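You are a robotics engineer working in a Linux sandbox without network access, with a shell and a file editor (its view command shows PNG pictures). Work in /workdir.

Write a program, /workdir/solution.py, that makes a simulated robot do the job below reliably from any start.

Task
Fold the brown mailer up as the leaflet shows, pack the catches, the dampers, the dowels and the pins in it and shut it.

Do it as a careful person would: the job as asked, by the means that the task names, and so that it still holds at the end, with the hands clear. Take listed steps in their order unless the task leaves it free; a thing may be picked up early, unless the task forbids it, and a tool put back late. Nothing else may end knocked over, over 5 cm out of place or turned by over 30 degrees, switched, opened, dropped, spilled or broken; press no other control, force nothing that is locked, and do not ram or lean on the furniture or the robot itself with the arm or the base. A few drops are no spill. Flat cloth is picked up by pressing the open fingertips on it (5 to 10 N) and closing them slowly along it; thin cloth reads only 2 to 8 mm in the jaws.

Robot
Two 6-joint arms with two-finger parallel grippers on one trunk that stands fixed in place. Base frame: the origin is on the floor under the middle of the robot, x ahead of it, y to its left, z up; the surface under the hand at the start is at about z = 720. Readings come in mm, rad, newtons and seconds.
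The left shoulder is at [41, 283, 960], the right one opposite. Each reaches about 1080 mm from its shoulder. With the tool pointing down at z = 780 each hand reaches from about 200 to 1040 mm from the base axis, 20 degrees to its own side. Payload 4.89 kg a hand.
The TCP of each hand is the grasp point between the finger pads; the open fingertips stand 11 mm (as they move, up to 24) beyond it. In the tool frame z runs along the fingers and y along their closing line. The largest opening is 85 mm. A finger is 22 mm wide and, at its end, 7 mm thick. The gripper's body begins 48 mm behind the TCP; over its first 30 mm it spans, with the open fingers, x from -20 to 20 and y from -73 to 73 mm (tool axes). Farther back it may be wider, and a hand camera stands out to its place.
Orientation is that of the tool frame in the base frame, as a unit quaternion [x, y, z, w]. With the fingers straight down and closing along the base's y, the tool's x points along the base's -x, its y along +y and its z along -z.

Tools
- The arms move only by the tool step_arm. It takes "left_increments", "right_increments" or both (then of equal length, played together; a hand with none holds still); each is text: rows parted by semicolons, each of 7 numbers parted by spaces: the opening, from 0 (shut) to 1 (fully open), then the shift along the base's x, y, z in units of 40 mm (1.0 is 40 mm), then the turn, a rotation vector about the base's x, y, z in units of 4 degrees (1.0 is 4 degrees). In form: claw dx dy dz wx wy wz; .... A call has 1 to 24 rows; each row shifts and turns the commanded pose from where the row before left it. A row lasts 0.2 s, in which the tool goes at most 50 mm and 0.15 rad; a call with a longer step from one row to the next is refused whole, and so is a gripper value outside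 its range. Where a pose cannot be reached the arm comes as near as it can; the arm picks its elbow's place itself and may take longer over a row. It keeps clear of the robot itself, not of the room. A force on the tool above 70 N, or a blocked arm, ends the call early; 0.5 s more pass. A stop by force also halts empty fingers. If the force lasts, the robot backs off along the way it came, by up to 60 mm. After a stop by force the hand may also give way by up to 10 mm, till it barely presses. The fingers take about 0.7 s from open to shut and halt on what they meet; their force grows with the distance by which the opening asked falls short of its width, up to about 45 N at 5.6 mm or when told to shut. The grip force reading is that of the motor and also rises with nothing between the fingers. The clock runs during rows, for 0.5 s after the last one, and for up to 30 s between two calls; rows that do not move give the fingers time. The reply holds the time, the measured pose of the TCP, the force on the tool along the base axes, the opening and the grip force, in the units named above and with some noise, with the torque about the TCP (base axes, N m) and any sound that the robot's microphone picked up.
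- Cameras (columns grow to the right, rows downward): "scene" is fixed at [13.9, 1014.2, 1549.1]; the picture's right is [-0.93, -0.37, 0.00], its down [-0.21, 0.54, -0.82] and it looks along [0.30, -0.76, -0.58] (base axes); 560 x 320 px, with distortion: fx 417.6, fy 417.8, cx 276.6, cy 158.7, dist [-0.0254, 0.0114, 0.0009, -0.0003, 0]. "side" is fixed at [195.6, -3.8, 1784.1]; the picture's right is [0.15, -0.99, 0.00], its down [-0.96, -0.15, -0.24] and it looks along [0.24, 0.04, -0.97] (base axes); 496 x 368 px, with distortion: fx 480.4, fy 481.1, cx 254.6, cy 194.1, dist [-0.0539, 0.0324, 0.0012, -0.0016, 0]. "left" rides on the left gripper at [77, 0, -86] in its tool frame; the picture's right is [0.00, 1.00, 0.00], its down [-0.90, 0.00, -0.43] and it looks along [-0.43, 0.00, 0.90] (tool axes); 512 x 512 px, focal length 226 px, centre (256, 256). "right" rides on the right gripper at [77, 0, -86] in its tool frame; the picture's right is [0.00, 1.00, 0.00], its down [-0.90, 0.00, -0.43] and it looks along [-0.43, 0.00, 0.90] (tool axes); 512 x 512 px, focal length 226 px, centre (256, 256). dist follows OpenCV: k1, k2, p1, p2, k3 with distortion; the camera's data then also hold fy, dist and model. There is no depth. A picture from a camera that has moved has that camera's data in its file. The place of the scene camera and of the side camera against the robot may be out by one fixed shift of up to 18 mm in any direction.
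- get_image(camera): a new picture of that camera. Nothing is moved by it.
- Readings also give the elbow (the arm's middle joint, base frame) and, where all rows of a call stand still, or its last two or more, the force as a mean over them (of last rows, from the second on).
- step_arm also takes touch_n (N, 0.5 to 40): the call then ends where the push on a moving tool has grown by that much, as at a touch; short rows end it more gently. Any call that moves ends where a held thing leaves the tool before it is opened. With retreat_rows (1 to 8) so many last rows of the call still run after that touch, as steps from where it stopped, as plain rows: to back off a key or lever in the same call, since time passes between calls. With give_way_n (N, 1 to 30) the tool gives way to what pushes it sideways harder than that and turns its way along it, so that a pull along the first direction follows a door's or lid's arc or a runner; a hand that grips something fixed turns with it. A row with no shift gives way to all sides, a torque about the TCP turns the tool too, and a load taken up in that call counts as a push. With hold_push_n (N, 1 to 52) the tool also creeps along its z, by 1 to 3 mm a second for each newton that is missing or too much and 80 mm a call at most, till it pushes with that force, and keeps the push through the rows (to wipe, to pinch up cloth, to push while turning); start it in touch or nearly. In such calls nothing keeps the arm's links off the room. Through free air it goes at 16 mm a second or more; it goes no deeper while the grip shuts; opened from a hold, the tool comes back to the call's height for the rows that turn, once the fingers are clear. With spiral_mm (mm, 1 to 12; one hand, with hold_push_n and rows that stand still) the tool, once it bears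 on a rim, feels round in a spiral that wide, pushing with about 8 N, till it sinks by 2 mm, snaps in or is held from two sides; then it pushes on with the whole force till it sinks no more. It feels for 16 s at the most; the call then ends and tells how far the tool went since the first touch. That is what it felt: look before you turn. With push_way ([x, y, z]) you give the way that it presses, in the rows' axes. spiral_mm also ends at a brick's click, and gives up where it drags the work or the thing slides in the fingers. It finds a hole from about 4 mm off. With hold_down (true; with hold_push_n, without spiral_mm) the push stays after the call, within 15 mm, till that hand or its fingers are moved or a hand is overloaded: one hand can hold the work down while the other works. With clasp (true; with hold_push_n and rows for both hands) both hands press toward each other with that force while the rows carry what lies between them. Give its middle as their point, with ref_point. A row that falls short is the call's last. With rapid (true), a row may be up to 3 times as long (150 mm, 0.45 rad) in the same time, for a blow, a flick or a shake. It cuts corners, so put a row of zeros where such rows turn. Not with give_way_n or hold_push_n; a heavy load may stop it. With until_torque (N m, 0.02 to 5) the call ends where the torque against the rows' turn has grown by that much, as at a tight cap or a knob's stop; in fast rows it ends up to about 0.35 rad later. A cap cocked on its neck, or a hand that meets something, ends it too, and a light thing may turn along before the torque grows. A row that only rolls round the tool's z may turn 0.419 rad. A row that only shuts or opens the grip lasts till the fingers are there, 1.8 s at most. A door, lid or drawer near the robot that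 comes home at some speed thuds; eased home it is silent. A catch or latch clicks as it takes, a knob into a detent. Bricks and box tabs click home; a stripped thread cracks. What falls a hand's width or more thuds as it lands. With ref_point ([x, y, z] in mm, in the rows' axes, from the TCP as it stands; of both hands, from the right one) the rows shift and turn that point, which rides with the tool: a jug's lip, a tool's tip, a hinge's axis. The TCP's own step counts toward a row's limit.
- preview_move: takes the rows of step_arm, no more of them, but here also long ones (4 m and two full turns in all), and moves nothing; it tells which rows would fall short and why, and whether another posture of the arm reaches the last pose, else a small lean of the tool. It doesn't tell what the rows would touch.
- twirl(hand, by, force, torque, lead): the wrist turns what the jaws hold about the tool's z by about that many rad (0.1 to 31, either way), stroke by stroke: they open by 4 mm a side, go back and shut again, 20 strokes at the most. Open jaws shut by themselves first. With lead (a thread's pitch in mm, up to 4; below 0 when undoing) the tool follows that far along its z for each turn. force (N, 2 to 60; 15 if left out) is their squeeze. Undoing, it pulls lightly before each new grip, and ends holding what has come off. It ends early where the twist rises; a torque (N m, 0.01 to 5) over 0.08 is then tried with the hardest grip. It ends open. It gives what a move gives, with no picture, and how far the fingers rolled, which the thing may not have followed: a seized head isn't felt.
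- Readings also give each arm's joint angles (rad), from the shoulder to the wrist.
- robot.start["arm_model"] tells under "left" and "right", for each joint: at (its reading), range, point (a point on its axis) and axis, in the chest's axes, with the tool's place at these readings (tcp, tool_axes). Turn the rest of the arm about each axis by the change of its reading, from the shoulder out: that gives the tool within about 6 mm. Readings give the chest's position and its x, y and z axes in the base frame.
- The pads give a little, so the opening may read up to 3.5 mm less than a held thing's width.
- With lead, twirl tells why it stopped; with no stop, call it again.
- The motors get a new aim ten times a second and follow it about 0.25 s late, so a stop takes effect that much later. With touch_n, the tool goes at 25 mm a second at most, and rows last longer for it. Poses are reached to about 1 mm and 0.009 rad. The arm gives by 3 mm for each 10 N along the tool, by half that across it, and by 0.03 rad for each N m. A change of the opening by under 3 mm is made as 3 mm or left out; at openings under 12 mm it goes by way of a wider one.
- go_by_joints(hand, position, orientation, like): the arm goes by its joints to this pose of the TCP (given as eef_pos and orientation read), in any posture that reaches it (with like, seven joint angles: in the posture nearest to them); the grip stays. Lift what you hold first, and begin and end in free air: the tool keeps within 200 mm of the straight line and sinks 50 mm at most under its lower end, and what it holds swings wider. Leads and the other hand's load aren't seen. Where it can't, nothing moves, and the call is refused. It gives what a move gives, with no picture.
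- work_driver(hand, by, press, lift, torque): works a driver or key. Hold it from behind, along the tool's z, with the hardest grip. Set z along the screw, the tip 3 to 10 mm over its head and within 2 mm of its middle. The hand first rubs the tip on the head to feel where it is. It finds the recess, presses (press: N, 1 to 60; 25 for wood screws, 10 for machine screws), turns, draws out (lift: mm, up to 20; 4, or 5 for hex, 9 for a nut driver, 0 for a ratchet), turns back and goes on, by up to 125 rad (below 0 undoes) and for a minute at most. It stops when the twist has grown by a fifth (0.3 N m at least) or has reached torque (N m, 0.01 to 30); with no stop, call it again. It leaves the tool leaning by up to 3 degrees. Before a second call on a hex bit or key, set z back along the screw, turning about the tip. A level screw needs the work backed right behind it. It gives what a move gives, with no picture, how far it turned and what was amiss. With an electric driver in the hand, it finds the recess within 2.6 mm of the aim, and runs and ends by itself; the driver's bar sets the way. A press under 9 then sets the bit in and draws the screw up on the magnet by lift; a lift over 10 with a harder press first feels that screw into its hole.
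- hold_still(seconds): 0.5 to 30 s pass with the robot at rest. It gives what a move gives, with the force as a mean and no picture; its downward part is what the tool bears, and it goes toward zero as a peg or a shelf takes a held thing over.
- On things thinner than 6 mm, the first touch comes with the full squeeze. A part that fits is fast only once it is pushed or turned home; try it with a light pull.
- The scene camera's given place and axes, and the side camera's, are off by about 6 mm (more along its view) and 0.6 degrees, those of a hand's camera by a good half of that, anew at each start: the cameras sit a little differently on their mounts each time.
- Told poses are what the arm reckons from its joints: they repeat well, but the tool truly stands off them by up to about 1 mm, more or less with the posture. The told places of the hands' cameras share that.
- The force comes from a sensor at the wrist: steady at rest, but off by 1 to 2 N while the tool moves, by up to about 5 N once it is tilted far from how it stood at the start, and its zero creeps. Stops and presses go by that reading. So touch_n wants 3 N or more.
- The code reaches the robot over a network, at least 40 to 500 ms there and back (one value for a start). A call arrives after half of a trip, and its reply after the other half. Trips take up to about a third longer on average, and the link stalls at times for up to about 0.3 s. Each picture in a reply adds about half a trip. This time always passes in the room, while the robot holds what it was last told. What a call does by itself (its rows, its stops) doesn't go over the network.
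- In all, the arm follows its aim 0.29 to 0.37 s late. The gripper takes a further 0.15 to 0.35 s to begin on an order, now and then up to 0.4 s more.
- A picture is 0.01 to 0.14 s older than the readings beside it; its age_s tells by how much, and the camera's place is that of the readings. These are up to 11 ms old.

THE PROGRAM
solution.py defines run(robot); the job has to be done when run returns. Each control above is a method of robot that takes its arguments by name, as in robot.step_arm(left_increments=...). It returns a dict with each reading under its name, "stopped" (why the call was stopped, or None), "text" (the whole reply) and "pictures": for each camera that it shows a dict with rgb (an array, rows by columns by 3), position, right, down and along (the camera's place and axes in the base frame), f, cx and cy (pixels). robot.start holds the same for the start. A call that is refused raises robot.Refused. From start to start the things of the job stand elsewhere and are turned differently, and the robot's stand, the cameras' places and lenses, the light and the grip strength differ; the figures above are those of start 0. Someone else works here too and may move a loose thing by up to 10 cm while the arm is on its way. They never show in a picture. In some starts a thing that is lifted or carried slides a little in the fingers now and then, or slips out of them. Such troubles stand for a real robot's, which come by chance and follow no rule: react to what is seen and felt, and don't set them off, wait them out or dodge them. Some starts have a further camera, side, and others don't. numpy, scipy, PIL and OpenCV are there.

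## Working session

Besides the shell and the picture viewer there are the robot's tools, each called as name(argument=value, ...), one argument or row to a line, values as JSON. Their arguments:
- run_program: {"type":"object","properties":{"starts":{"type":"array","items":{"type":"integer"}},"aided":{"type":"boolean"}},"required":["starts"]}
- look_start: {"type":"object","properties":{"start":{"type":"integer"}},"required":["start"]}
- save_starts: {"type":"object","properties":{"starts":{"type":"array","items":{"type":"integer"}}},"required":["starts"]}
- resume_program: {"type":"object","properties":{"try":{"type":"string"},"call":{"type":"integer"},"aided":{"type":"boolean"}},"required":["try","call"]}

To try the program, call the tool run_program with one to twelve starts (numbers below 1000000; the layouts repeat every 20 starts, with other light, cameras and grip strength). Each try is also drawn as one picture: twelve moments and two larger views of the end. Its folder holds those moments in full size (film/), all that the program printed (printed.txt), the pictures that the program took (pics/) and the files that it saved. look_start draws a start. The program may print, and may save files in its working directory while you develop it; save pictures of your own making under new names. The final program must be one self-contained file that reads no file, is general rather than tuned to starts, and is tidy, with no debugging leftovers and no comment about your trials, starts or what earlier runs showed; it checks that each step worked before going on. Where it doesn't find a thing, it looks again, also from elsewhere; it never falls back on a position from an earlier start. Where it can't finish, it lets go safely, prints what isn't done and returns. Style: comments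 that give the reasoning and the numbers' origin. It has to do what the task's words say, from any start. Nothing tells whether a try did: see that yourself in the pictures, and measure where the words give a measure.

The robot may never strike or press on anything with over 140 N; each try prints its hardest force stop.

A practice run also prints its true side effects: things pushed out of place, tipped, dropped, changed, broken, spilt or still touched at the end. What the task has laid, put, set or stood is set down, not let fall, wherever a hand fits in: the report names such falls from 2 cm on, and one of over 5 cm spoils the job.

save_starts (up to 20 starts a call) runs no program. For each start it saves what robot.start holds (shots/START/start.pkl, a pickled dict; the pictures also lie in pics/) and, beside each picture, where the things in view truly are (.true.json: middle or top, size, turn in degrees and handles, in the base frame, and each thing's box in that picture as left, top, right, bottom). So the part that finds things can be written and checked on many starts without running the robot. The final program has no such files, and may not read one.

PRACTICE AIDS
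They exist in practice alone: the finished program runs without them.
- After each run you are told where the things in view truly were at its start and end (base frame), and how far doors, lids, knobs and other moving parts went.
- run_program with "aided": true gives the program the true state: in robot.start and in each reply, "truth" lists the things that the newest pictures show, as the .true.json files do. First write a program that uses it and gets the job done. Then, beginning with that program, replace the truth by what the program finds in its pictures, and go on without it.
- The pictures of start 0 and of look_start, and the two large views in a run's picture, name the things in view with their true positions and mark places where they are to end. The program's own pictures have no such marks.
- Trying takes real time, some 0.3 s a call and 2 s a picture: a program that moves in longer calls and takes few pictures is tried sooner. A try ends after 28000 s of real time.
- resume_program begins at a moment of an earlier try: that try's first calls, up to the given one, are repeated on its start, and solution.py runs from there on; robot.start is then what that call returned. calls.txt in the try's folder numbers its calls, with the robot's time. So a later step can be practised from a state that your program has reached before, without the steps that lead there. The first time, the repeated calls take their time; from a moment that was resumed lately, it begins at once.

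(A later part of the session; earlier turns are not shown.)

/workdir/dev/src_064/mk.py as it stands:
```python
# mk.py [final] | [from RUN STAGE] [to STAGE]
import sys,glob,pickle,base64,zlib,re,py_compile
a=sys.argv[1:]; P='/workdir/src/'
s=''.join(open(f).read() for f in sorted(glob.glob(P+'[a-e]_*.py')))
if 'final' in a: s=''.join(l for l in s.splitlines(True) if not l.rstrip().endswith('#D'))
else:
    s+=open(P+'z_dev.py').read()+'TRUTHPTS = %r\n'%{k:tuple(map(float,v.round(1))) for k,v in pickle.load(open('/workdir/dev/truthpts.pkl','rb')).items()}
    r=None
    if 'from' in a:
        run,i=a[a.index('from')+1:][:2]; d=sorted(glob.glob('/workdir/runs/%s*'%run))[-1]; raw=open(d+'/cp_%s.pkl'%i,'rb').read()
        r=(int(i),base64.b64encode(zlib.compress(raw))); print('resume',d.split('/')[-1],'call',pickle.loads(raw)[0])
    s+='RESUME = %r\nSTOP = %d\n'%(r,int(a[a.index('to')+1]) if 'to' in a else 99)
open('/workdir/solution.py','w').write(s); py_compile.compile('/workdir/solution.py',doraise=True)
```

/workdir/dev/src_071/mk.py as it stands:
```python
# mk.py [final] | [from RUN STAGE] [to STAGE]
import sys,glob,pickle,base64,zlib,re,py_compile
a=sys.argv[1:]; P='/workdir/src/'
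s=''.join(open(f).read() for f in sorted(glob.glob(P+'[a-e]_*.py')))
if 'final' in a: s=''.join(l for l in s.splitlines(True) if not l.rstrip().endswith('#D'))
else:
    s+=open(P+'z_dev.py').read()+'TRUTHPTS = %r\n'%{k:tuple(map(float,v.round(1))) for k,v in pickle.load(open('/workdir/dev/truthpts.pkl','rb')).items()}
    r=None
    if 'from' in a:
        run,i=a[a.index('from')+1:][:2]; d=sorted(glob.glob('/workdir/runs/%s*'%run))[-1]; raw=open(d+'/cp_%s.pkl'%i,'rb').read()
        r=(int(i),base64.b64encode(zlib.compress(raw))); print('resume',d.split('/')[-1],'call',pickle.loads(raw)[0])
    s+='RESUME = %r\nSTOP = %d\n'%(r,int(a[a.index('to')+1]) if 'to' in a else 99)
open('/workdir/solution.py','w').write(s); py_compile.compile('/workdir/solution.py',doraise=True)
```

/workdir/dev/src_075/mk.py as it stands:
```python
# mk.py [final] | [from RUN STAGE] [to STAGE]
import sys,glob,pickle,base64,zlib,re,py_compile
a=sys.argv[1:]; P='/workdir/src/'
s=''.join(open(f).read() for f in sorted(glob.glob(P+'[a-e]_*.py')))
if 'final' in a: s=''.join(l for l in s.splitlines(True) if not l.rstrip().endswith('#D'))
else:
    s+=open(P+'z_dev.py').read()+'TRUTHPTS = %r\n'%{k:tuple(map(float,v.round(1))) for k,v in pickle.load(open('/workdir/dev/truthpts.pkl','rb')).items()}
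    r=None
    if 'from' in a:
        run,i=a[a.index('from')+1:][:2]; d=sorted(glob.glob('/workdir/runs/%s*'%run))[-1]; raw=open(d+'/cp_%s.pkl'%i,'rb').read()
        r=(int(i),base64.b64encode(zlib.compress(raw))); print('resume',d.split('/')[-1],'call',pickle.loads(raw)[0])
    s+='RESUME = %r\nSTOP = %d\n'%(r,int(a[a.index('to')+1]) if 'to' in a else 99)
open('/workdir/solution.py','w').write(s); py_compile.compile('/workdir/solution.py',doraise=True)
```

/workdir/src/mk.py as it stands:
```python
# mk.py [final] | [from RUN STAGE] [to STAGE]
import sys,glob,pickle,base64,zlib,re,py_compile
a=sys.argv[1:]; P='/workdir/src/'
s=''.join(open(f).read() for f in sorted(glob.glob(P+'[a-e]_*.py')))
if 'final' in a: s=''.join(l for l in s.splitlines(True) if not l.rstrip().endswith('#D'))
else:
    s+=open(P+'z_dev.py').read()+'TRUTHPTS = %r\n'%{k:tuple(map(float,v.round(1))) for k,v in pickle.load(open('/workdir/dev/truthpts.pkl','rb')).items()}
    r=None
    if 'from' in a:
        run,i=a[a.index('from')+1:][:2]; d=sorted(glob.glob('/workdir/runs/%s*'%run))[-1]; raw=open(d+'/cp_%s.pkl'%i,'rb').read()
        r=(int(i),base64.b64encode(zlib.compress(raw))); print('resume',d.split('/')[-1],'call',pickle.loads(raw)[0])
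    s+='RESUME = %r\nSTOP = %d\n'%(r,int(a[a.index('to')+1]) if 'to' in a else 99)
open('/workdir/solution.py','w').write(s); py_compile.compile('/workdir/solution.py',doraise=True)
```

```bash
cd /workdir; cat src/d_fold.py
```

```text
# ---------------------------------------------------------------- folding, packing and shutting

HINGE = vec(54, BOARD / 2)    # (y, z) of the back wall's crease
LID_HINGE = vec(54, 56.6)     # the lid's crease, once the back wall stands
SKIN = BALL + BOARD / 2       # from the middle of a fingertip to the middle of the board that it touches
PUSH = 45                     # the x at which the lid is pushed: near the hand that holds, or the mailer would turn
GRIP = 25                     # the x at which the front wall is taken: clear of its thumb notch
HOLD = 35                     # the same where the other hand works inside the mailer, and needs room


def front_edge(back, front=0):
    """The front wall's edge while the back wall lies flat and the two creases stand at these angles."""
    return vec(GRIP, *(HINGE + polar(108, 180 - back) + polar(55, 180 - back - front)))


class Job(Scene):
    """The steps of the leaflet. Each is written for the right side, and mirrored by the hand's side s."""

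    def angle(self, name, side=None): return self.state.get((name, side) if side else name, 0)
    def locked(self, s): return self.angle('inner', s) == 90

    def recognise(self, shots, state, folded):
        """Fit the mailer to the pictures, beginning with this state, and keep the result if they bear it out."""
        cards = [shot.card for shot in shots]
        # Creases that are held or locked at exactly 90 degrees stay so; the others may be off by a few.
        slack = {**PLACE, **{name: 4 for name in MAILER.panels if name != 'floor' and state.get(name) != 90}}
        state = fit(MAILER, state, slack, shots, cards, (12, 6))[0]
        for name in folded:
            state[name] = scan_fold(shots, state, name, range(0, 126, 5))
        state, tally = fit(MAILER, state, slack, shots, cards, (7, 4, 3), .3 * (len(shots) - 1))
        trace(self, 'look', tally, shots, state)  #D
        if agreement(tally) > .6:
            self.state = state
        return agreement(tally) > .6

    def look(self, folded=(), hands=None):
        """Find the mailer anew with the free hands. folded gives the angles expected of creases just worked."""
        hands = hands or [hand for hand in self.hands if hand is not self.holder]
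        expected = {**self.state, **dict(folded)}
        # At the first place the camera stands over the mailer's middle line, and sees past the ears of both walls.
        for x, y, z, lean in ((200, 77, 190, 30), (180, 40, 290, 15)):
            for hand in hands:
                hand.to(self.box, (hand.side * x, y, z), -90, (hand.side * lean, 0), 0, END).wait()
            self.rig.run()
            shots = self.rig.shoot(*hands)
            # If it isn't where it was, someone may have moved it by up to 100 mm.
            if (self.recognise(shots, expected, folded)
                    or self.recognise(shots, search_mailer(shots, expected, 140, 50), folded)):
                return shots
        raise Snag('the mailer is not where and as it should be')

    def press(self, hand, place, spin, lean, newtons):
        """Bear down on a place with the shut fingers. The arm gives by 1 mm for 3 N along the tool, or 6 N across."""
        box, place = self.box, vec(*place)
        hand.to(box, place + (0, 0, 20), spin, lean, 0, TIP).wait(3).run().tare()
        hand.to(box, place + (0, 0, 9), speed=25).to(box, place + (0, 0, 2), speed=6).rest()
        for _ in range(5):
            x, y, z = hand.force(box)
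            if abs(z - newtons) < 3 and math.hypot(x, y) < 2.5:
                break
            hand.by(box, (x / 6, y / 6, (z - newtons) / 3) if z > 2 else (0, 0, -4), speed=6).rest()
        rep(hand, box, 'press')  #D
        need(hand.force(box)[2] > newtons / 2 and hand.at(box)[2] > place[2] - 2, 'found nothing to press on')

    def pinched(self, hand, what):
        """Check that the jaws hold one layer of board: not none, and not two."""
        if hand.width > 1.5 * BOARD:
            hand.wait(4).run()                                # the fingers may have begun late
        rep(hand, self.box, what)  #D
        need(BOARD - 1.2 < hand.width < 2 * BOARD - .5, 'did not get hold of the ' + what)

    # ------------------------------------------------------------ the back and front walls

    def lift_front(self):
        """Nothing gets under flat board. So one hand pins the back wall, and a pad of the other lifts the front edge
        by friction, far enough to leave the crease between them bent."""
        box, hand, w = self.box, self.right, 60
        self.left.to(box, (GRIP - 10, 72, 80), 180, (-30, 0), 0, TIP)
        hand.to(box, (GRIP, -117, 80), 0, (0, -4), w, (0, w / 2 + BALL, reach(w) - BALL)).run()
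        self.press(self.left, (GRIP - 10, 72, BOARD), 180, (-30, 0), 20)
        hand.to(box, (GRIP, -117, 9)).wait(3).run().tare()
        hand.to(box, (GRIP, -117, 1.8), speed=5).rest()
        z = hand.at(box)[2] - 1
        rep(hand, box, 'table')  #D
        # With the tip pressed on the table, so that it can't ride over, feel for the edge at -109.
        for y in np.arange(-114, -102, .7):
            if hand.to(box, (GRIP, y, z), speed=5).rest().force(box)[1] < -7:
                break
        rep(hand, box, 'edge')  #D
        # The push grows to about 14 N as the crease stiffens, and the pad leans back to stay under the edge.
        for back in np.interp(np.arange(1, 31), range(0, 31, 6), (0, 2, 6, 12, 18, 25)):
            inward = y + 109 + np.interp(back, (2, 20), (0, 5))
            place = front_edge(back, min(.45 * back, 9)) + (0, *polar(inward, -1.2 * back)) + (0, 0, z - .5)
            hand.to(box, place, lean=(0, -np.interp(back, (.5, 6), (4, 34))), speed=12, rate=15)
        hand.rest()
        rep(hand, box, 'lifted')  #D
        need(hand.force(box)[1] < -4, 'the front edge slipped off the finger')
        hand.to(box, (GRIP, -130, 30), speed=40)

    def fold_back(self):
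        """Fold the back wall upside down: wall and lid stay on the table, and the floor is turned over them."""
        if self.stands:
            return
        self.lay_out()
        self.lift_front()
        box, hand, w = self.box, self.right, 50
        hand.to(box, (GRIP, -122, 14), 0, (0, -34), w, (0, w / 2, reach(w) - 12), 60)
        for back in range(4, 56, 3):
            hand.to(box, front_edge(back, 3), speed=50)
        # The fingers go 63 mm in, past the front wall onto the floor, so that the front crease is held flat.
        hand.to(box, front_edge(55), lean=(0, -35), point=(0, (w - BOARD) / 2, 24 - 63), speed=40)
        hand.to(box, front_edge(55), w=14, point=(0, (14 - BOARD) / 2, 24 - 63), steps=4).wait()
        hand.to(box, front_edge(55), w=0, point=(0, 0, 24 - 63), steps=2).wait(4).run()
        self.pinched(hand, 'floor')
        self.left.by(box, (0, 0, 12), speed=30).by(box, (-80, 40, 40)).to(box, (-300, 0, 200), -90, (0, 0)).run()
        # 135 degrees is as far as it goes, for the ears then meet the sides. That needs room from the leaflet.
        hand.to(box, (GRIP, 54, 1), lean=(0, 0), point=(0, 0, 124)).to(box, (GRIP, -20, 1), speed=60)
        hand.to(box, (GRIP, -20, .5), lean=(0, 45), rate=25).rest()
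        self.pinched(hand, 'floor')
        hand.to(box, (GRIP, -20, 1.5), lean=(0, 0)).to(box, (GRIP, 54, 1.5), speed=60)
        # Take hold of the front wall alone, and lay the floor down by it: the back wall and the lid rise.
        hand.wait(3, 16).settle().to(box, (GRIP, 54, 109.5), point=(0, 0, 44), speed=60).wait(5, 0).run()
        self.pinched(hand, 'front wall')
        for back in range(85, -1, -5):
            lean = 0, np.interp(back, (0, 50, 90), (-10, -40, 0))
            hand.to(box, (GRIP, *(HINGE + polar(108, 180 - back))), lean=lean, speed=60)
        # With the floor on the table, tilting the hand bends the front wall to 135 degrees too.
        stand = self.stand
        hand.to(stand, (GRIP, -54, 2), 0, (0, 0), speed=60).to(stand, (GRIP, -54, .5), lean=(0, 45), rate=25).wait()
        hand.to(stand, (GRIP, -54, .5), lean=(0, 0)).rest()
        self.pinched(hand, 'front wall')
        self.holder = hand
        self.state.update(stand.state, front=90)
        self.look({'back': 65})
        need(self.stands, 'the back wall does not stand')

    def pinch_front(self, hand):
        """Hold the mailer by its front wall, upright and pressed lightly on the table."""
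        box, s = self.box, hand.side
        hand.to(box, (s * HOLD, -62, 95), -90 + 90 * s, (s * 15, 0), 44, END).settle()
        hand.to(box, (s * HOLD, -59, 22), speed=60).to(box, (s * HOLD, -54, 22), w=0, steps=5).wait()
        hand.by(box, (0, 0, -.7)).rest()
        self.pinched(hand, 'front wall')
        self.holder, self.state['front'] = hand, 90

    def hold_front(self, hand):
        """Make this hand the holder, and bring the mailer back to its stand if it has wandered."""
        if self.holder is hand:
            return
        if self.holder:
            self.let_go()
        self.pinch_front(hand)
        s, stand = hand.side, self.stand
        if math.dist(self.box.origin, stand.origin) > 15 or abs(wrap(self.box.yaw - stand.yaw)) > 4:
            hand.to(stand, (s * HOLD, -54, 21.5), -90 + 90 * s, (s * 15, 0), speed=50, rate=15).rest()
            self.state.update(stand.state)
            self.look()

    def let_go(self, next_holder=None):
        """Let go of the front wall. It springs back to 68 degrees, unless a locked side holds its ear."""
        hand, self.holder = self.holder, next_holder
        hand.point = vec(*END)
        hand.wait(4, 36).settle().by(self.box, (hand.side * 15, -5, 80))
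        hand.to(self.box, (hand.side * 220, -20, 200), -90, (0, 0)).run()
        self.look({'front': 88 if self.locked(1) else 68})

    # ------------------------------------------------------------ the ears and the sides

    def fold_ears(self, hand):
        """Wipe both ears of one side round to 165 degrees with the shut fingers, so that they stay square.

        An ear that stood out farther would overhang the side and bear it down. With a lean of 50 degrees the hand's
        upper knuckle passes 20 mm outside the lid's wing."""
        s = hand.side
        for t, name in ((-1, 'front ear'), (1, 'back ear')):
            if self.angle(name, s) < 55:
                self.hold_front(hand.other)
                box, wall = self.box, 90 if t < 0 else self.angle('back')
                hand.to(box, (s * 210, t * 90, 70), -90, (s * 50, 0), 0, KNOB).settle().to(box, (s * 133, t * 88, 24))
                # The finger's middle goes round 34 mm from the ear's crease and 14 behind its face; the wall may lean.
                for a in np.linspace(-10, 165, 19):
                    u, v = polar(34, a) + polar(14, a - 90)
                    hand.to(box, (s * (95 + u), t * (54 + (20 * cos(wall) - v) / sin(wall)), 24), speed=40)
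                hand.wait().to(box, (s * 72, t * 8, 30), speed=80).to(box, (s * 100, t * 8, 85), speed=100)
                hand.to(box, (s * 200, t * 8, 85))
        self.look({('front ear', s): 88, ('back ear', s): 88})
        need(min(self.angle('front ear', s), self.angle('back ear', s)) >= 55, 'an ear is not folded in')

    def raise_side(self, hand):
        """The holder lifts the front edge, and the back edge stays down. That lets a finger under a side.

        Pushed up to 95 degrees, the side keeps about 40: enough to get the jaws round it later."""
        s, holder = hand.side, hand.other
        if self.angle('outer', s) > 31:
            return
        self.hold_front(holder)
        box, y = self.box, -34
        hand.to(box, (s * 245, y, 50), -90, (s * 45, 0), 0, KNOB).settle().to(box, (s * 235, y, 13), speed=60).run()
        # 42 mm leave 30 under the side, for a finger that is 22 high. The wall tilts along, to spare its crease,
        # and the mailer comes forward, to keep the sinking lid off the leaflet.
        crease, lift, tilt = vec(0, -54, 0), vec(0, -8, 42), vec(-10, 0, 0)
        holder.by(box, lift, speed=50).swing(box, crease + lift, tilt).rest()
        peek(self, 'rock'); rep(holder, box)  #D
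        hand.to(box, (s * 198, y, 15), speed=60).run()
        holder.swing(box, crease + lift, -tilt).by(box, -lift, speed=50)
        hand.wait(3)
        for a in range(15, 96, 5):
            x, z = (98, BOARD / 2) + polar(92, a) + polar(11.3, a - 90)
            hand.to(box, (s * x, y, z), speed=50)
        hand.wait().to(box, (s * 200, y, 110), speed=80).run()
        self.look({('outer', s): 40})
        need(self.angle('outer', s) > 31, 'a side wall has not risen')

    def hold_lid(self, hand):
        """Take the sagging lid by its flap and bring it upright, and the back wall with it."""
        box, s, x = self.box, hand.side, hand.side * 50
        y, z = box.into(MAILER.outlines(self.state)[list(MAILER.panels).index('flap')][4])[1:] - HINGE
        sag = math.degrees(math.atan2(z, y))
        print('sag', sag)  #D

        def on_lid(r, a): return (x, *(HINGE + polar(r, a)))

        # The flap ends 210 mm from the back wall's crease. The open jaws come over it, draw it up, and shut on the lid.
        hand.to(box, (s * 200, 60, 260), -90 + 90 * s, (0, 10), 60, END)
        hand.to(box, on_lid(235, sag), lean=(0, 15)).settle()
        hand.to(box, on_lid(180, sag), speed=80).to(box, on_lid(175, 75), speed=60)
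        hand.to(box, on_lid(150, 75), w=30, steps=4).to(box, on_lid(150, 75), w=0, steps=4).wait(3)
        hand.swing(box, (0, *HINGE), (15, 0, 0)).rest().tare().by(box, (0, 0, -4), speed=6).rest()
        self.pinched(hand, 'lid')
        self.state.update(back=89, lid=0, flap=0)

    def span(self, hand, inner, outer, steps):
        """Put the ends of the two pads at these places."""
        s, jaw = hand.side, vec(*outer) - inner
        w, skew = np.linalg.norm(jaw), math.degrees(math.atan2(-jaw[1], jaw[0]))
        lean = polar(math.degrees(math.asin(-jaw[2] / w)), -skew) * (s, 1)
        return hand.to(self.box, (inner + jaw / 2) * (s, 1, 1), -90 - s * skew, lean, w, (0, 0, reach(w)), steps=steps)

    def roll_side(self, hand, lid_hand=None):
        """One finger pushes the side up and its inner wall over the ears; the other then backs the outer wall.

        The ears pass under the wall's top only if the front and the back wall both are upright. On the first side
        the other hand has to hold the back, so the jaws stand skew and the outer pad pushes the front corner home."""
        s, box = hand.side, self.box
        need(self.angle('outer', s) > 28, 'the side has sunk')
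        y, jaw = -10, vec(56, 0, -16)
        inner, w = vec(228, y, 110), np.linalg.norm(jaw)
        hand.to(box, (inner + jaw / 2) * (s, 1, 1), -90, (s * 16, 0), w, (0, 0, reach(w))).settle()
        self.span(hand, vec(228, y, 26), (228, y, 26) + jaw, 5)
        # The side reaches 114 mm from its crease. The inner finger's sloping back pushes it up from below that edge.
        for a in range(24, 91, 3):
            if a > 45:
< truncated lines 255-285 >
...0, 6, 3), (80, 99.5, 6, 6), (91.5, 98, 6, 6)):
            self.span(hand, vec(inner, y, z), (outer, y, z), steps).wait(2 * (z == 6))
        hand.wait(5, 0).run()
        rep(hand, box, 'clamp'); peek(self, 'clamp')  #D
        need(7 < hand.width < 12.5, 'the inner wall has not come down')      # outer wall, ear, inner wall: 9 mm

    def press_top(self, hand, x, y):
        """Press a rolled wall down by 7 mm, or 20 N, to click its tabs into their slots. The hand leans off the lid."""
        box, x = self.box, hand.side * x
        hand.to(box, (x, y, 72), -90, (0, -8 if y < 0 else -20), 0, END).wait(3).settle().tare()
        hand.to(box, (x, y, 61), speed=20).to(box, (x, y, 51), speed=5).rest()
        rep(hand, box, 'top')  #D
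        hand.by(box, (0, 0, 25), speed=60).run()

    def lock_side(self, hand):
        """Roll a side in and press it home. Its two tabs reach their slots only while the front wall is upright."""
        s, other = hand.side, hand.other
        if self.locked(s):
            return
        self.raise_side(hand)
        clicks = self.rig.clicks
        if self.locked(-s):
            self.hold_front(other)
            self.roll_side(hand)
        else:
            self.hold_front(hand)
            self.hold_lid(other)
            self.let_go(other)
            self.roll_side(hand, other)
            self.holder = None
            other.wait(4, 40).settle().by(self.box, (0, 0, 75)).to(self.box, (-s * 120, -62, 230), lean=(-s * 15, 0))
            self.pinch_front(other)
        hand.point = vec(*END)
        hand.wait(6, 14).wait(2, 24).settle().by(self.box, (0, 0, 66))
        # The tabs click 8 degrees short of square; a second press, a little aside on the narrow top, seats the wall.
        for k, (x, y) in enumerate(((93, -10), (95, 5), (93.5, 22), (93.5, -28))):
            if k < 2 or self.rig.clicks < clicks + 2:
                self.press_top(hand, x, y)
                peek(self, 'top')  #D
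        hand.to(self.box, (s * 200, -10, 130))
        need(self.rig.clicks >= clicks + 2, 'the tabs have not clicked home')
        self.state.update({(name, s): 90 for name in ('outer', 'top', 'inner', 'front ear', 'back ear')})
        self.look({'back': 88})

    # ------------------------------------------------------------ the cartons

    def put_in(self, hand, carton):
        """The cartons lie in one layer, two by two. Open fingers don't fit between them and the walls, so each is
        let go with the fingertips just over its neighbours, 8 mm above the floor."""
        box, (x, y) = self.box, carton.slot
        u, v, z = hand.aim(box)
        if not carton.base:
            # Low over the table, and round the wings, which reach out to 133.
            s = math.copysign(1, u)
            if v > 0:
                hand.to(box, (s * max(abs(u), 235), v, z)).to(box, (s * 230, 0, z), -90, (0, -15))
            if v > 0 or abs(u) > 165:
                hand.to(box, (s * 165, -15, z), -90, (0, -15))
        hand.by(box, (0, 0, WALL + 20 - z), speed=100).to(box, (x, y - 6, WALL + 20), -90, (0, -15), speed=235)
        if fault(self, hand, carton): return  #D
        need(self.carry(hand.to(box, (x, y, 50), speed=60), carton), 'lost the ' + carton.name)
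        hand.to(box, (x, y, 19.5), speed=20).wait().run(touch_n=6)
        rep(hand, box, 'put')  #D
        hand.wait(4, carton.length + 4).settle().by(box, (0, -20, 80))

    def lay_flat(self, hand, carton):
        """Set a carton that stands on an end or a side down beside the mailer, tilted so far that it settles flat."""
        box, x, z = self.box, hand.side * 230, WALL + carton.height
        hand.by(box, (0, 0, z - hand.aim(box)[2]), speed=100).to(box, (x, 0, z), -90, (0, -15))
        hand.to(box, (x, 0, 70), lean=(0, 45)).to(box, (x, 0, 50), speed=60)
        need(self.carry(hand, carton), 'lost the ' + carton.name)
        hand.to(box, (x, 0, 16), speed=20).wait().run(touch_n=4)
        hand.wait(4, min(carton.span + 20, 85)).settle().by(box, (0, 0, 80))

    def topple(self, hand, carton):
        """Stroke inward over a side wall. That lays down a carton that stands or leans there: a tall one is pushed,
        and one that is level with the wall is dragged by its top, 18 mm till it tips."""
        box, (x, y, _) = self.box, self.box.into(carton.frame.origin)
        s, y, z = math.copysign(1, x), np.clip(y, -36, 24), np.clip(carton.top, 54, WALL + 1)
        hand.to(box, (s * 135, y, 130), -90, (0, -15), 0, END).settle().to(box, (s * 135, y, WALL + 6), speed=80).run()
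        hand.to(box, (s * 83, y, WALL + 6), speed=25).to(box, (s * 82, y, z + 1.5), speed=6)
        hand.to(box, (s * 50, y, z - 1), speed=15).to(box, (s * 35, y, 44), speed=15).wait().run(touch_n=25)
        hand.by(box, (0, 0, 80))

    def make_room(self, hand, carton):
        """Shift the mailer away from a carton that has come to lie too near it for the hand."""
        shift = -math.copysign(80, self.box.into(carton.frame.origin)[0])
        self.rise(hand).run()
        self.stand = Frame(*self.box.out((shift, 0, 0))[:2], -90)
        self.hold_front(hand.other)
        self.let_go()

    def seated(self, carton):
        """Does it lie flat in its slot? 9 mm off, it would come under a wing or the flap."""
        off = self.box.into(carton.frame.origin)[:2] - carton.slot
        square = abs(sin(carton.frame.yaw - self.box.yaw)) < .25
        return carton.height == carton.HEIGHT and square and np.abs(off).max() < 9

    def pack(self, carton):
        """Bring a carton to its slot, from wherever and however it lies, and see it there."""
        if self.holder:
            self.let_go()
        taken = False
        for _ in range(6):
            hand = self.spot(carton)
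            # One that has fallen in is set down anew. If the fingers can't get at it, it may stay if it lies low.
            if carton.base == BOARD and (taken and self.seated(carton) or carton.tries > 1 and carton.top < 45):
                if carton.name in NEW: print(self.box.into(SEEN[carton.name]['centre']) - (*carton.slot, 0), SEEN[carton.name]['tilt'])  #D
                hand.to(self.box, (hand.side * 230, -30, 190), -90, speed=220, rate=40)
                return
            approach = (self.hand_balls(self.grip_frame(carton), 15, (0, 0, carton.grip + z)) for z in (0, 52))
            if not carton.base and not all(map(self.clears_mailer, approach)):
                self.make_room(hand, carton)
                continue
            carton.tries += carton.base == BOARD
            self.look(hands=[hand.other])
            taken = self.take(hand, carton, 15)
            if taken:
                (self.put_in if carton.height == carton.HEIGHT else self.lay_flat)(hand, carton)
            elif carton.base:
                self.topple(hand, carton)
        raise Snag('the %s do not come to their place' % carton.name)

    # ------------------------------------------------------------ the lid

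    def fold_wing(self, hand, gap):
        """The front finger wipes the wing round, and the jaws then clamp it back against the lid, to this gap."""
        box, s, w, z = self.box, hand.side, 40, 112
        hand.to(box, (s * 200, 100, 190), -90 + 90 * s, (s * 55, 0), w, (0, 0, reach(w))).settle()
        hand.to(box, (s * 120, 95, z))
        for a in range(-10, 101, 10):
            x, y = (87, 54 + w / 2 + BALL) + polar(30, -a) + polar(10, 90 - a)
            hand.to(box, (s * x, y, z), speed=40)
        hand.wait().to(box, (s * 58, 49, z), speed=40).wait().to(box, (s * 58, 42.5, z), w=26, steps=3).wait()
        hand.to(box, (s * 58, 54 + BOARD / 2 - max(gap, BOARD) / 2, z), w=gap, steps=5).wait(4).run()
        rep(hand, box, 'wing')  #D
        need(hand.width < 14, 'a wing does not fold back')    # doubled back, lid and wing are 8 to 10 mm thick

    def fold_lid(self):
        """The wings go to 170 degrees, to stand square. The flap gets 112: its spring then keeps the lid shut."""
        left, right = self.hands
        self.look({'lid': self.angle('lid')})
        box = self.box
        # The flap is folded second, so if it is bent the right wing is too, and then needs no hold on the lid.
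        straight = self.angle('flap') < 20
        if straight:
            up = polar(1, self.angle('back') + self.angle('lid'))
            left.to(box, (-120, 40, 260), 180, (-15, 0), 50, END).to(box, (-40, *(LID_HINGE + 195 * up))).settle()
            left.to(box, (-10, *(LID_HINGE + 130 * up)), speed=80).to(box, (-10, 54, 148), speed=60)
            left.wait(6, 0).by(box, (0, 0, -1.5)).rest()
            self.pinched(left, 'lid')
        self.fold_wing(right, 0)
        if straight:
            left.wait(4, 40).settle().by(box, (-25, 0, 95)).run()
        # The right hand's clamp now holds the lid and bears the mailer down, while the left wipes the flap forward.
        right.by(box, (0, 0, -1.5))
        left.to(box, (0, 85, 250), 180, (-15, 0), 0, TIP).settle().to(box, (0, 70, 197), speed=80)
        for a in range(0, 113, 8):
            left.to(box, (0, *((54, 161.2) + polar(36, 90 + a) + polar(SKIN, a))), speed=30)
        left.wait().to(box, (0, 10, 240), speed=80).to(box, (-200, 60, 250))
        self.fold_wing(left, 10)
        for hand in self.hands:
            hand.wait(4, 24)
        self.rig.run()
        for hand in self.hands:
            hand.wait()
        self.rig.run()
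        for hand in self.hands:
            hand.resync().by(box, (hand.side * 82, 0, 57), speed=80)
        self.look({('wing', -1): 95, ('wing', 1): 100, 'flap': 55})
        need(min(self.angle('wing', -1), self.angle('wing', 1)) > 84, 'a wing would meet its wall')
        need(self.angle('flap') > 35, 'the flap is not bent')

    def square_wing(self, hand):
        """The right wing was clamped hard to hold the lid, and has kept 104 degrees. Its crease is stiff enough to stay
        where a fingertip, which comes in under the flap, puts it."""
        box, z = self.box, 108
        x, y = (87, 54) + polar(36, -95) - (6.5 + BOARD / 2, 0)      # 6.5: half of the shut fingertips
        hand.to(box, (0, -30, 200), -90, (-35, -35)).to(box, (55, 15, z)).to(box, (x, y, z), speed=20).wait(3)
        hand.to(box, (55, 15, z), speed=60).to(box, (0, -25, 225))

    def straddle(self, hand, slope, flap, **how):
        """Put the fingertips on the lid and on the flap, 30 mm to either side of their crease."""
        crease = LID_HINGE + polar(104.6, 180 - slope)
        a = crease + polar(30, -slope) + polar(SKIN, 90 - slope)
        b = crease + polar(30, 180 - slope + flap) + polar(SKIN, 90 - slope + flap)
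        w, lean = np.linalg.norm(a - b) - 2 * BALL, slope - flap / 2
        return hand.to(self.box, (PUSH, *(a + b) / 2), 180, (0, lean), w, (0, 0, reach(w) - BALL), **how)

    def shut(self):
        """One hand holds the mailer down. The other lowers the lid, with the flap bent to 113 degrees, at which its
        edge passes 8 mm behind the front wall. slope is the lid's angle over the tray."""
        box, hand = self.box, self.left
        slope = min(90, 180 - self.angle('back') - self.angle('lid'))

        def push_lid(slope, lean, above=0, **how):
            place = LID_HINGE + polar(74.6, 180 - slope) + polar(SKIN, 90 - slope) + polar(above, 90 - lean)
            far_tip = 0, hand.w / 2 + BALL, reach(hand.w) - BALL
            return hand.to(box, (PUSH, *place), 180, (0, lean), point=far_tip, **how)

        tucked = slope < 28                                   # lower than that, the flap's edge is inside already
        if not tucked:
            self.right.to(box, (200, -30, 150), -90, (40, 0), 0, TIP)
            hand.to(box, (-120, 0, 235), -90, (-20, 0), 0, END)
            self.press(self.right, (94.5, -30, WALL), -90, (40, 0), 18)
        if slope > 80:
            self.square_wing(hand)
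        hand.to(box, (-100, 20, 240), 180, (0, 10), 80, END)
        lean = min(25, slope)
        push_lid(slope + 3, lean, 190 - 1.2 * slope).settle()
        push_lid(slope + 3, lean, 15, speed=80)
        if not tucked:
            # The far finger first draws the lid forward: at the upright lid a straddling hand would be out of reach.
            for slope in np.linspace(slope, min(slope, 56), 12):
                push_lid(slope, lean, speed=40)
            self.straddle(hand, slope, 45, steps=6).wait()
            self.straddle(hand, slope, 70, steps=3).wait()
            self.straddle(hand, slope - 2, 92, steps=4).wait(3)
            self.straddle(hand, slope - 4, 113, steps=4).wait(4).run()
            peek(self, 'bent'); rep(hand, box)  #D
            need(hand.width < hand.w + 2.5, 'the flap does not bend')
            for slope in np.linspace(slope - 6, 22, 10):
                self.straddle(hand, slope, 113, steps=1 if slope > 40 else 2)
            hand.rest()
            peek(self, 'in'); rep(hand, box)  #D
            need(hand.at(box)[2] - hand.aim(box)[2] < 3.5, 'the flap has not entered')
            # The holding finger overhangs its wall by 2 or 3 mm, and would be in the way of the lid's edge.
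            self.right.by(box, (0, 0, 8), speed=30).by(box, (60, 0, 60)).run()
            peek(self, 'free'); rep(hand, box)  #D
        # From here the finger on the lid pushes alone.
        for slope in np.linspace(slope - 1, 0, 8):
            push_lid(slope, 0, speed=20, rate=25)
        hand.wait().by(box, (0, 0, -3), speed=5).rest()
        rep(hand, box, 'shut')  #D
        hand.by(box, (0, 0, 60), speed=40).run()
        shots = self.look({'flap': 89, 'lid': 89})
        if self.angle('lid') > 70:
            self.state['lid'] = lid_angle(shots, self.state)
        print('lid', self.angle('lid'))  #D
        need(self.angle('lid') > 87, 'the lid does not stay shut')

    # ------------------------------------------------------------ after a snag

    def release(self):
        """Let go of whatever is held, and draw both hands back and up. A carton is set down first."""
        self.holder = None
        for hand in self.hands:
            hand.path, hand.point = [], vec(*END)
        for hand in self.hands:
            hand.resync()
            if hand.width > 45 and self.rig.last[hand.name + '_grasp_force'] > 12:
                hand.by(BASE, (0, 0, min(0, 4 - hand.aim(BASE)[2])), speed=20).wait().run(touch_n=6)
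            hand.wait(5, min(hand.width + 16, 85) if hand.width > 1 else 0).settle()
            if hand.aim(BASE)[2] < 170:
                hand.by(BASE, -60 * hand.R[:, 2], speed=60)   # back along the fingers, out from under any overhang
            self.rise(hand, 80).run()

    def recover(self):
        """Clear the hands, and see how things stand."""
        self.release()
        if self.stands:
            loose = {name: angle for name, angle in self.state.items() if name in MAILER.panels and 20 < angle != 90}
            self.look({'front': 88 if self.locked(1) else 68, **loose})
        elif self.bench:
            self.review()
```

```bash
cd /workdir; cat src/e_main.py; cat src/a_base.py
```

```text
# ---------------------------------------------------------------- the job

def succeeds(name, *actions):
    """Whatever goes wrong, be it a failed check or a refused call, the hands must still get to let go."""
    try:
        for action in actions:
            action()
    except Exception as trouble:
        print('%s: %s' % (name, trouble))
        if not isinstance(trouble, Snag): print('EXC', traceback.format_exc()[-700:])  #D
        print('SNAG'); JOB[0].rig.shoot(); JOB[0].rig.robot.get_image(camera='scene'); peek(JOB[0], 'snag')  #D
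        return False
    return True


def run(robot):
    robot = Spy(robot)  #D
    job = Job(robot)
    left, right = job.hands
    steps = [('finding the things', job.survey),
             ('laying the blank ready', job.lay_out),
             ('raising the back and front walls', job.fold_back),
             ('folding the left ears', partial(job.fold_ears, left)),
             ('folding the right ears', partial(job.fold_ears, right)),
             ('raising the right side', partial(job.raise_side, right)),
             ('raising the left side', partial(job.raise_side, left)),
             ('locking the right side', partial(job.lock_side, right)),
             ('locking the left side', partial(job.lock_side, left)),
             *[('packing the ' + carton.name, partial(job.pack, carton)) for carton in job.cartons],
             ('folding the wings and the flap', job.fold_lid),
             ('shutting the lid', job.shut)]
    first = restore(job); JOB.append(job)  #D
    for k, (name, step) in enumerate(steps):
        if k < first: continue  #D
        checkpoint(job, k, name)  #D
        if k >= STOP: return  #D
        # Each step skips what is done already, so it can simply be begun again.
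        if not (succeeds(name, step) or any(succeeds(name, job.recover, step) for _ in range(RETRIES))):
            succeeds('letting go', job.release)
            print('Not done: ' + ', '.join(name for name, _ in steps[k:]))
            return
    print('The mailer is folded, packed and shut.')
"""Fold the brown mailer as its leaflet shows, pack the four cartons in it and shut it.

Lengths are in mm, angles in degrees, forces in newtons. Most moves are given in the mailer's frame: its origin is the
middle of the floor panel, on the table; y runs toward the lid, x to the right of that. Everything is found with the
two hand cameras, which are close to the work. The sizes of the things and of the gripper were measured in pictures.

Folded card springs back: a crease keeps about 0.58 x (largest angle - 11). So each one is bent well past its goal.
Fingers meet hard things at 5 or 6 mm a second, since the arm is 0.3 s late and gives by only 1 mm for 3 N.
"""
import math
import re
from functools import partial

import cv2
import numpy as np
from scipy.spatial.transform import Rotation

RETRIES = 4                   # how often a step that has failed is begun anew
TABLE = 720.0                 # the height of the table top
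BOARD = 2.7                   # the thickness of the mailer's board
# Points of the tool frame by which moves are given.
END = (0, 0, 24)              # the end of the shut fingers
BALL = 3.0                    # the radius to which a fingertip is rounded
TIP = (0, 0, 24 - BALL)       # the middle of that rounding
KNOB = (0, 0, 15)             # the middle of the shut fingers, where they reach their full thickness


class Snag(Exception):
    """A move or a check has failed."""


def need(condition, complaint):
    if not condition:
        raise Snag(complaint)


def sin(a): return math.sin(math.radians(a))
def cos(a): return math.cos(math.radians(a))
def vec(*a): return np.array(a, float)
def polar(r, a): return vec(r * cos(a), r * sin(a))
def wrap(a): return (a + 180) % 360 - 180
def turn_z(a): return np.array([(cos(a), -sin(a), 0), (sin(a), cos(a), 0), (0, 0, 1)])


def attitude(spin, lean_x, lean_y):
    """The axes of a tool that points down with its camera toward azimuth spin, and then leans along x and y."""
    upright = np.column_stack([(cos(spin), sin(spin), 0), (sin(spin), -cos(spin), 0), (0, 0, -1)])
    return Rotation.from_rotvec(np.radians([-lean_y, lean_x, 0])).as_matrix() @ upright


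def reach(opening):
    """How far the fingertips stand beyond the TCP. They swing on 57 mm links: 24 mm when shut, 11 mm when open."""
    return math.sqrt(57 ** 2 - (opening / 2 - 6) ** 2) - 32.7


def hand_rods(opening):
    """Rods (one end, other end, radius) in the tool frame that cover the fingers, and those that cover the rest."""
    half, tip = opening / 2, reach(opening)
    fingers = [((0, 0, -62), (0, 0, -70), 24)]
    for s in (-1, 1):
        fingers += [((0, s * (half + 6), tip - 5), (0, s * (half + 6), tip - 38), 14),
                    ((0, s * (half + 14), tip - 46), (0, s * 46, -64), 20),
                    ((0, s * half, tip - 42), (0, s * 13, -60), 19)]
    return fingers, [((-30, 0, -102), (82, 0, -102), 30), ((0, 0, -130), (0, 0, -300), 56)]


def balls(rods, p, R):
    """The rods as rows of balls (middle, radius), with the tool at p and R."""
    return [(p + R @ middle, r) for a, b, r in rods for middle in np.linspace(a, b, int(2 * math.dist(a, b) / r) + 2)]


class Frame:
    """A place and heading on the table top."""

    def __init__(self, x, y, yaw):
        self.origin, self.yaw, self.R, self.state = vec(x, y, TABLE), yaw, turn_z(yaw), dict(x=x, y=y, yaw=yaw)

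    @classmethod
    def of(cls, state): return cls(state['x'], state['y'], state['yaw'])

    def out(self, points): return self.origin + np.asarray(points, float) @ self.R.T
    def into(self, points): return (np.asarray(points, float) - self.origin) @ self.R


BASE = Frame(0, 0, 0)


# ---------------------------------------------------------------- moving the arms

class Hand:
    """Collects a path of commanded poses, one for each row of 0.2 s, till it is run."""

    def __init__(self, rig, name, side):
        self.rig, self.name, self.side = rig, name, side      # side: the sign of the mailer's x on which it works
        self.path, self.angles, self.w, self.point = [], vec(180, 0, 0), self.width, vec(*END)
        self.zero = np.zeros(3)
        self.grey, self.mount = None, np.zeros(6)             # the table's colour in its camera; that camera's error
        self.resync()

    @property
    def width(self): return self.rig.last[self.name + '_width']

    @property
    def other(self): return self.rig.left if self is self.rig.right else self.rig.right

    def pose(self):
        last = self.rig.last
        return vec(*last[self.name + '_eef_pos']), Rotation.from_quat(last[self.name + '_orientation']).as_matrix()

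    def resync(self):
        """Take the measured pose for the commanded one, as the robot does after a stop or on letting go of a load."""
        self.p, self.R = self.sent = self.pose()
        return self.read_angles()

    def read_angles(self):
        """Work out spin and lean from the commanded attitude."""
        axis = np.cross([0, 0, 1], -self.R[:, 2])
        axis *= math.atan2(np.linalg.norm(axis), -self.R[2, 2]) / max(np.linalg.norm(axis), 1e-9)
        x = Rotation.from_rotvec(-axis).apply(self.R[:, 0])
        spin = self.angles[0] + wrap(math.degrees(math.atan2(x[1], x[0])) - self.angles[0])
        self.angles = vec(spin, math.degrees(axis[1]), -math.degrees(axis[0]))
        return self

    def step(self, p, R, w):
        self.p, self.R = p, R
        self.path.append((p, R, w))

    def to(self, frame, place, spin=None, lean=None, w=None, point=None, speed=150, rate=35, steps=None):
        """Take a point of the tool straight to a place; spin and lean are those of attitude(), in this frame.

        The opening w changes at once, or along the way if the number of steps is given."""
        w_before, start, goal = self.w, self.angles, self.angles.copy()
        if w is not None:
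            self.w = w
        if point is not None:
            self.point = vec(*point)
        if spin is not None:
            goal[0] = (spin + frame.yaw) % 360                # the wrist's range has its middle at 180
        if lean is not None:
            goal[1:] = frame.R[:2, :2] @ lean
        a, b = self.p + self.R @ self.point, frame.out(place)
        turn = abs(goal[0] - start[0]) + np.linalg.norm(goal[1:] - start[1:])
        n = steps or max(1, math.ceil(max(np.linalg.norm(b - a) / speed, turn / rate) / .2 - 1e-6))
        for k in range(1, n + 1):
            R = attitude(*(start + (goal - start) * k / n))
            opening = w_before + (self.w - w_before) * k / n if steps else self.w
            self.step(a + (b - a) * k / n - R @ self.point, R, opening)
        self.angles = goal
        return self

    def by(self, frame, shift, **how): return self.to(frame, self.aim(frame) + shift, **how)

    def swing(self, frame, pivot, turn, rate=20):
        """Turn the whole hand about a pivot by a rotation vector."""
        pivot, turn, p, R = frame.out(pivot), frame.R @ turn, self.p, self.R
        n = math.ceil(np.linalg.norm(turn) / (.2 * rate))
        for k in range(1, n + 1):
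            part = Rotation.from_rotvec(turn * k / n, degrees=True).as_matrix()
            self.step(pivot + part @ (p - pivot), part @ R, self.w)
        return self.read_angles()

    def wait(self, rows=2, w=None):
        if w is not None:
            self.w = w
        self.path += [(self.p, self.R, self.w)] * rows
        return self

    def run(self, **options):
        self.rig.run(**options)
        return self

    def rest(self):
        """Run the path and two more rows, in which the arm catches up."""
        return self.wait().run()

    def settle(self):
        """Come to rest, and go on from where the hand truly is."""
        return self.rest().resync()

    def rows(self, poses):
        """The text for step_arm, in its units of 40 mm and 4 degrees. A row makes up for the last one's rounding."""
        text = []
        for p, R, w in poses:
            shift = np.round((p - self.sent[0]) / 40, 3)
            twist = np.round(Rotation.from_matrix(R @ self.sent[1].T).as_rotvec(degrees=True) / 4, 3)
            turn = Rotation.from_rotvec(twist * 4, degrees=True).as_matrix()
            self.sent = self.sent[0] + shift * 40, turn @ self.sent[1]
            text.append(' '.join('%.3f' % v for v in (min(w / 85, 1), *shift, *twist)))
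        return '; '.join(text)

    def aim(self, frame):
        """Where the path leaves the tool's point."""
        return frame.into(self.p + self.R @ self.point)

    def at(self, frame):
        """Where the tool's point was last measured."""
        p, R = self.pose()
        return frame.into(p + R @ self.point)

    def raw_force(self):
        last = self.rig.last
        return vec(*last.get(self.name + '_mean force', last[self.name + '_ft_force']))

    def tare(self):
        """The sensor's zero creeps and shifts with the tool's tilt, so it is taken just before each touch."""
        self.zero = self.raw_force()
        return self

    def force(self, frame): return (self.raw_force() - self.zero) @ frame.R

    def can_reach(self, place, R):
        """Can the shut fingers' end be at this place and attitude? The lengths are those of the arm's model.

        The wrist has to keep 285 mm from the arm's base, and the two long links span 817; both get a margin."""
        wrist = place - 266 * R[:, 2] - (60, -420 * self.side, 960)
        radius = math.hypot(*wrist[:2])
        if radius < 305 or place[0] < 235:
            return False
        # The links move in an upright plane, 134 mm beside the wrist; a last link of 100 mm is square to the tool.
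        ahead = turn_z(self.side * -math.degrees(math.asin(134 / radius))) @ (*wrist[:2] / radius, 0)
        lean = math.degrees(math.atan2(-R[:, 2] @ ahead, -R[2, 2]))
        return np.linalg.norm((wrist @ ahead, wrist[2]) - polar(100, -lean)) < 795


class Rig:
    """The robot with its two hands, its last reply and the number of clicks heard."""

    def __init__(self, robot):
        self.robot, self.last, self.clicks = robot, robot.start, 0
        self.hands = self.left, self.right = Hand(self, 'left', -1), Hand(self, 'right', 1)

    def run(self, carrying=False, **options):
        """Play the hands' paths together, 24 rows a call. A stop raises Snag, unless it is a touch as asked."""
        hands = [hand for hand in self.hands if hand.path]
        n = max((len(hand.path) for hand in hands), default=0)
        paths = {hand: hand.wait(n - len(hand.path)).path for hand in hands}
        for hand in hands:
            hand.path = []
        done = 0
        while done < n:
            for hand in hands: margin(hand, paths[hand][done:done + 24])  #D
            rows = {hand.name + '_increments': hand.rows(paths[hand][done:done + 24]) for hand in hands}
            self.last = self.robot.step_arm(**rows, **options)
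            note(self.last)  #D
            why, text = self.last['stopped'], self.last['text']
            self.clicks += sum(line.count('click') for line in text.splitlines() if line.startswith('heard'))
            if why and 'left the tool' in why and not carrying:
                # Card that slides off a finger counts as a thing lost; the rest of the path still holds.
                done += int(re.search(r'in row (\d+)', text).group(1)) - 1
                for hand in hands:
                    hand.sent = hand.pose()
            elif why or 'out of reach' in text:
                for hand in hands:
                    hand.resync()
                need(why and 'touch_n' in options, why or 'a pose was out of reach')
                return
            else:
                done += 24

    def shoot(self, *hands):
        return [Shot(hand, self.robot.get_image(camera=hand.name)['pictures'][hand.name])
                for hand in hands or self.hands]
```

```bash
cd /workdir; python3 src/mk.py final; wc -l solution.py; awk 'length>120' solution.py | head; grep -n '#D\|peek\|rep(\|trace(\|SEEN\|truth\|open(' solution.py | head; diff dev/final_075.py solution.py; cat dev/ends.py
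```

```text
1624 solution.py
1505c1505
<         x, y = (87, 54) + polar(36, -95) + polar(4 + BOARD / 2, -185)
---
>         x, y = (87, 54) + polar(36, -95) - (6.5 + BOARD / 2, 0)      # 6.5: half of the shut fingertips
1528,1530c1528,1532
<         self.right.to(box, (200, -30, 150), -90, (40, 0), 0, TIP)
<         hand.to(box, (-120, 0, 235), -90, (-20, 0), 0, END)
<         self.press(self.right, (94.5, -30, WALL), -90, (40, 0), 18)
---
>         tucked = slope < 28                                   # lower than that, the flap's edge is inside already
>         if not tucked:
>             self.right.to(box, (200, -30, 150), -90, (40, 0), 0, TIP)
>             hand.to(box, (-120, 0, 235), -90, (-20, 0), 0, END)
>             self.press(self.right, (94.5, -30, WALL), -90, (40, 0), 18)
1533c1535
<         hand.to(box, (-100, 20, 240), 180, (0, 10), 80)
---
>         hand.to(box, (-100, 20, 240), 180, (0, 10), 80, END)
1537c1539
<         if slope > 28:
---
>         if not tucked:
1549a1552,1553
>             # The holding finger overhangs its wall by 2 or 3 mm, and would be in the way of the lid's edge.
>             self.right.by(box, (0, 0, 8), speed=30).by(box, (60, 0, 60)).run()
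1555d1558
<         self.right.by(box, (0, 0, 10), speed=30).by(box, (60, 0, 60))
import sys,glob,cv2,numpy as np,os
cols=[]
for d in sorted(glob.glob('/workdir/runs/%s_*'%sys.argv[1])):
    P=sorted(p for p in glob.glob(d+'/pics/*.png'))
    L=[p for p in P if p.endswith('_left.png')]
    ims=[cv2.imread(P[-7])[20:320,106:406], cv2.imread(L[-1])[0:300,106:406], cv2.imread([p for p in P if p.endswith('_right.png')][-1])[0:300,106:406]]
    ims=[cv2.resize(np.clip(255*(i/255.)**.7,0,255).astype('u1'),(250,250)) for i in ims]
    cv2.putText(ims[0],d.split('start')[-1],(4,18),0,.6,(255,255,255),2)
    cols.append(np.vstack(ims)); print(os.path.basename(d),open(d+'/printed.txt').read().strip().replace('\n',' | ')[:300])
cv2.imwrite('/tmp/v.png',np.hstack(cols))
```

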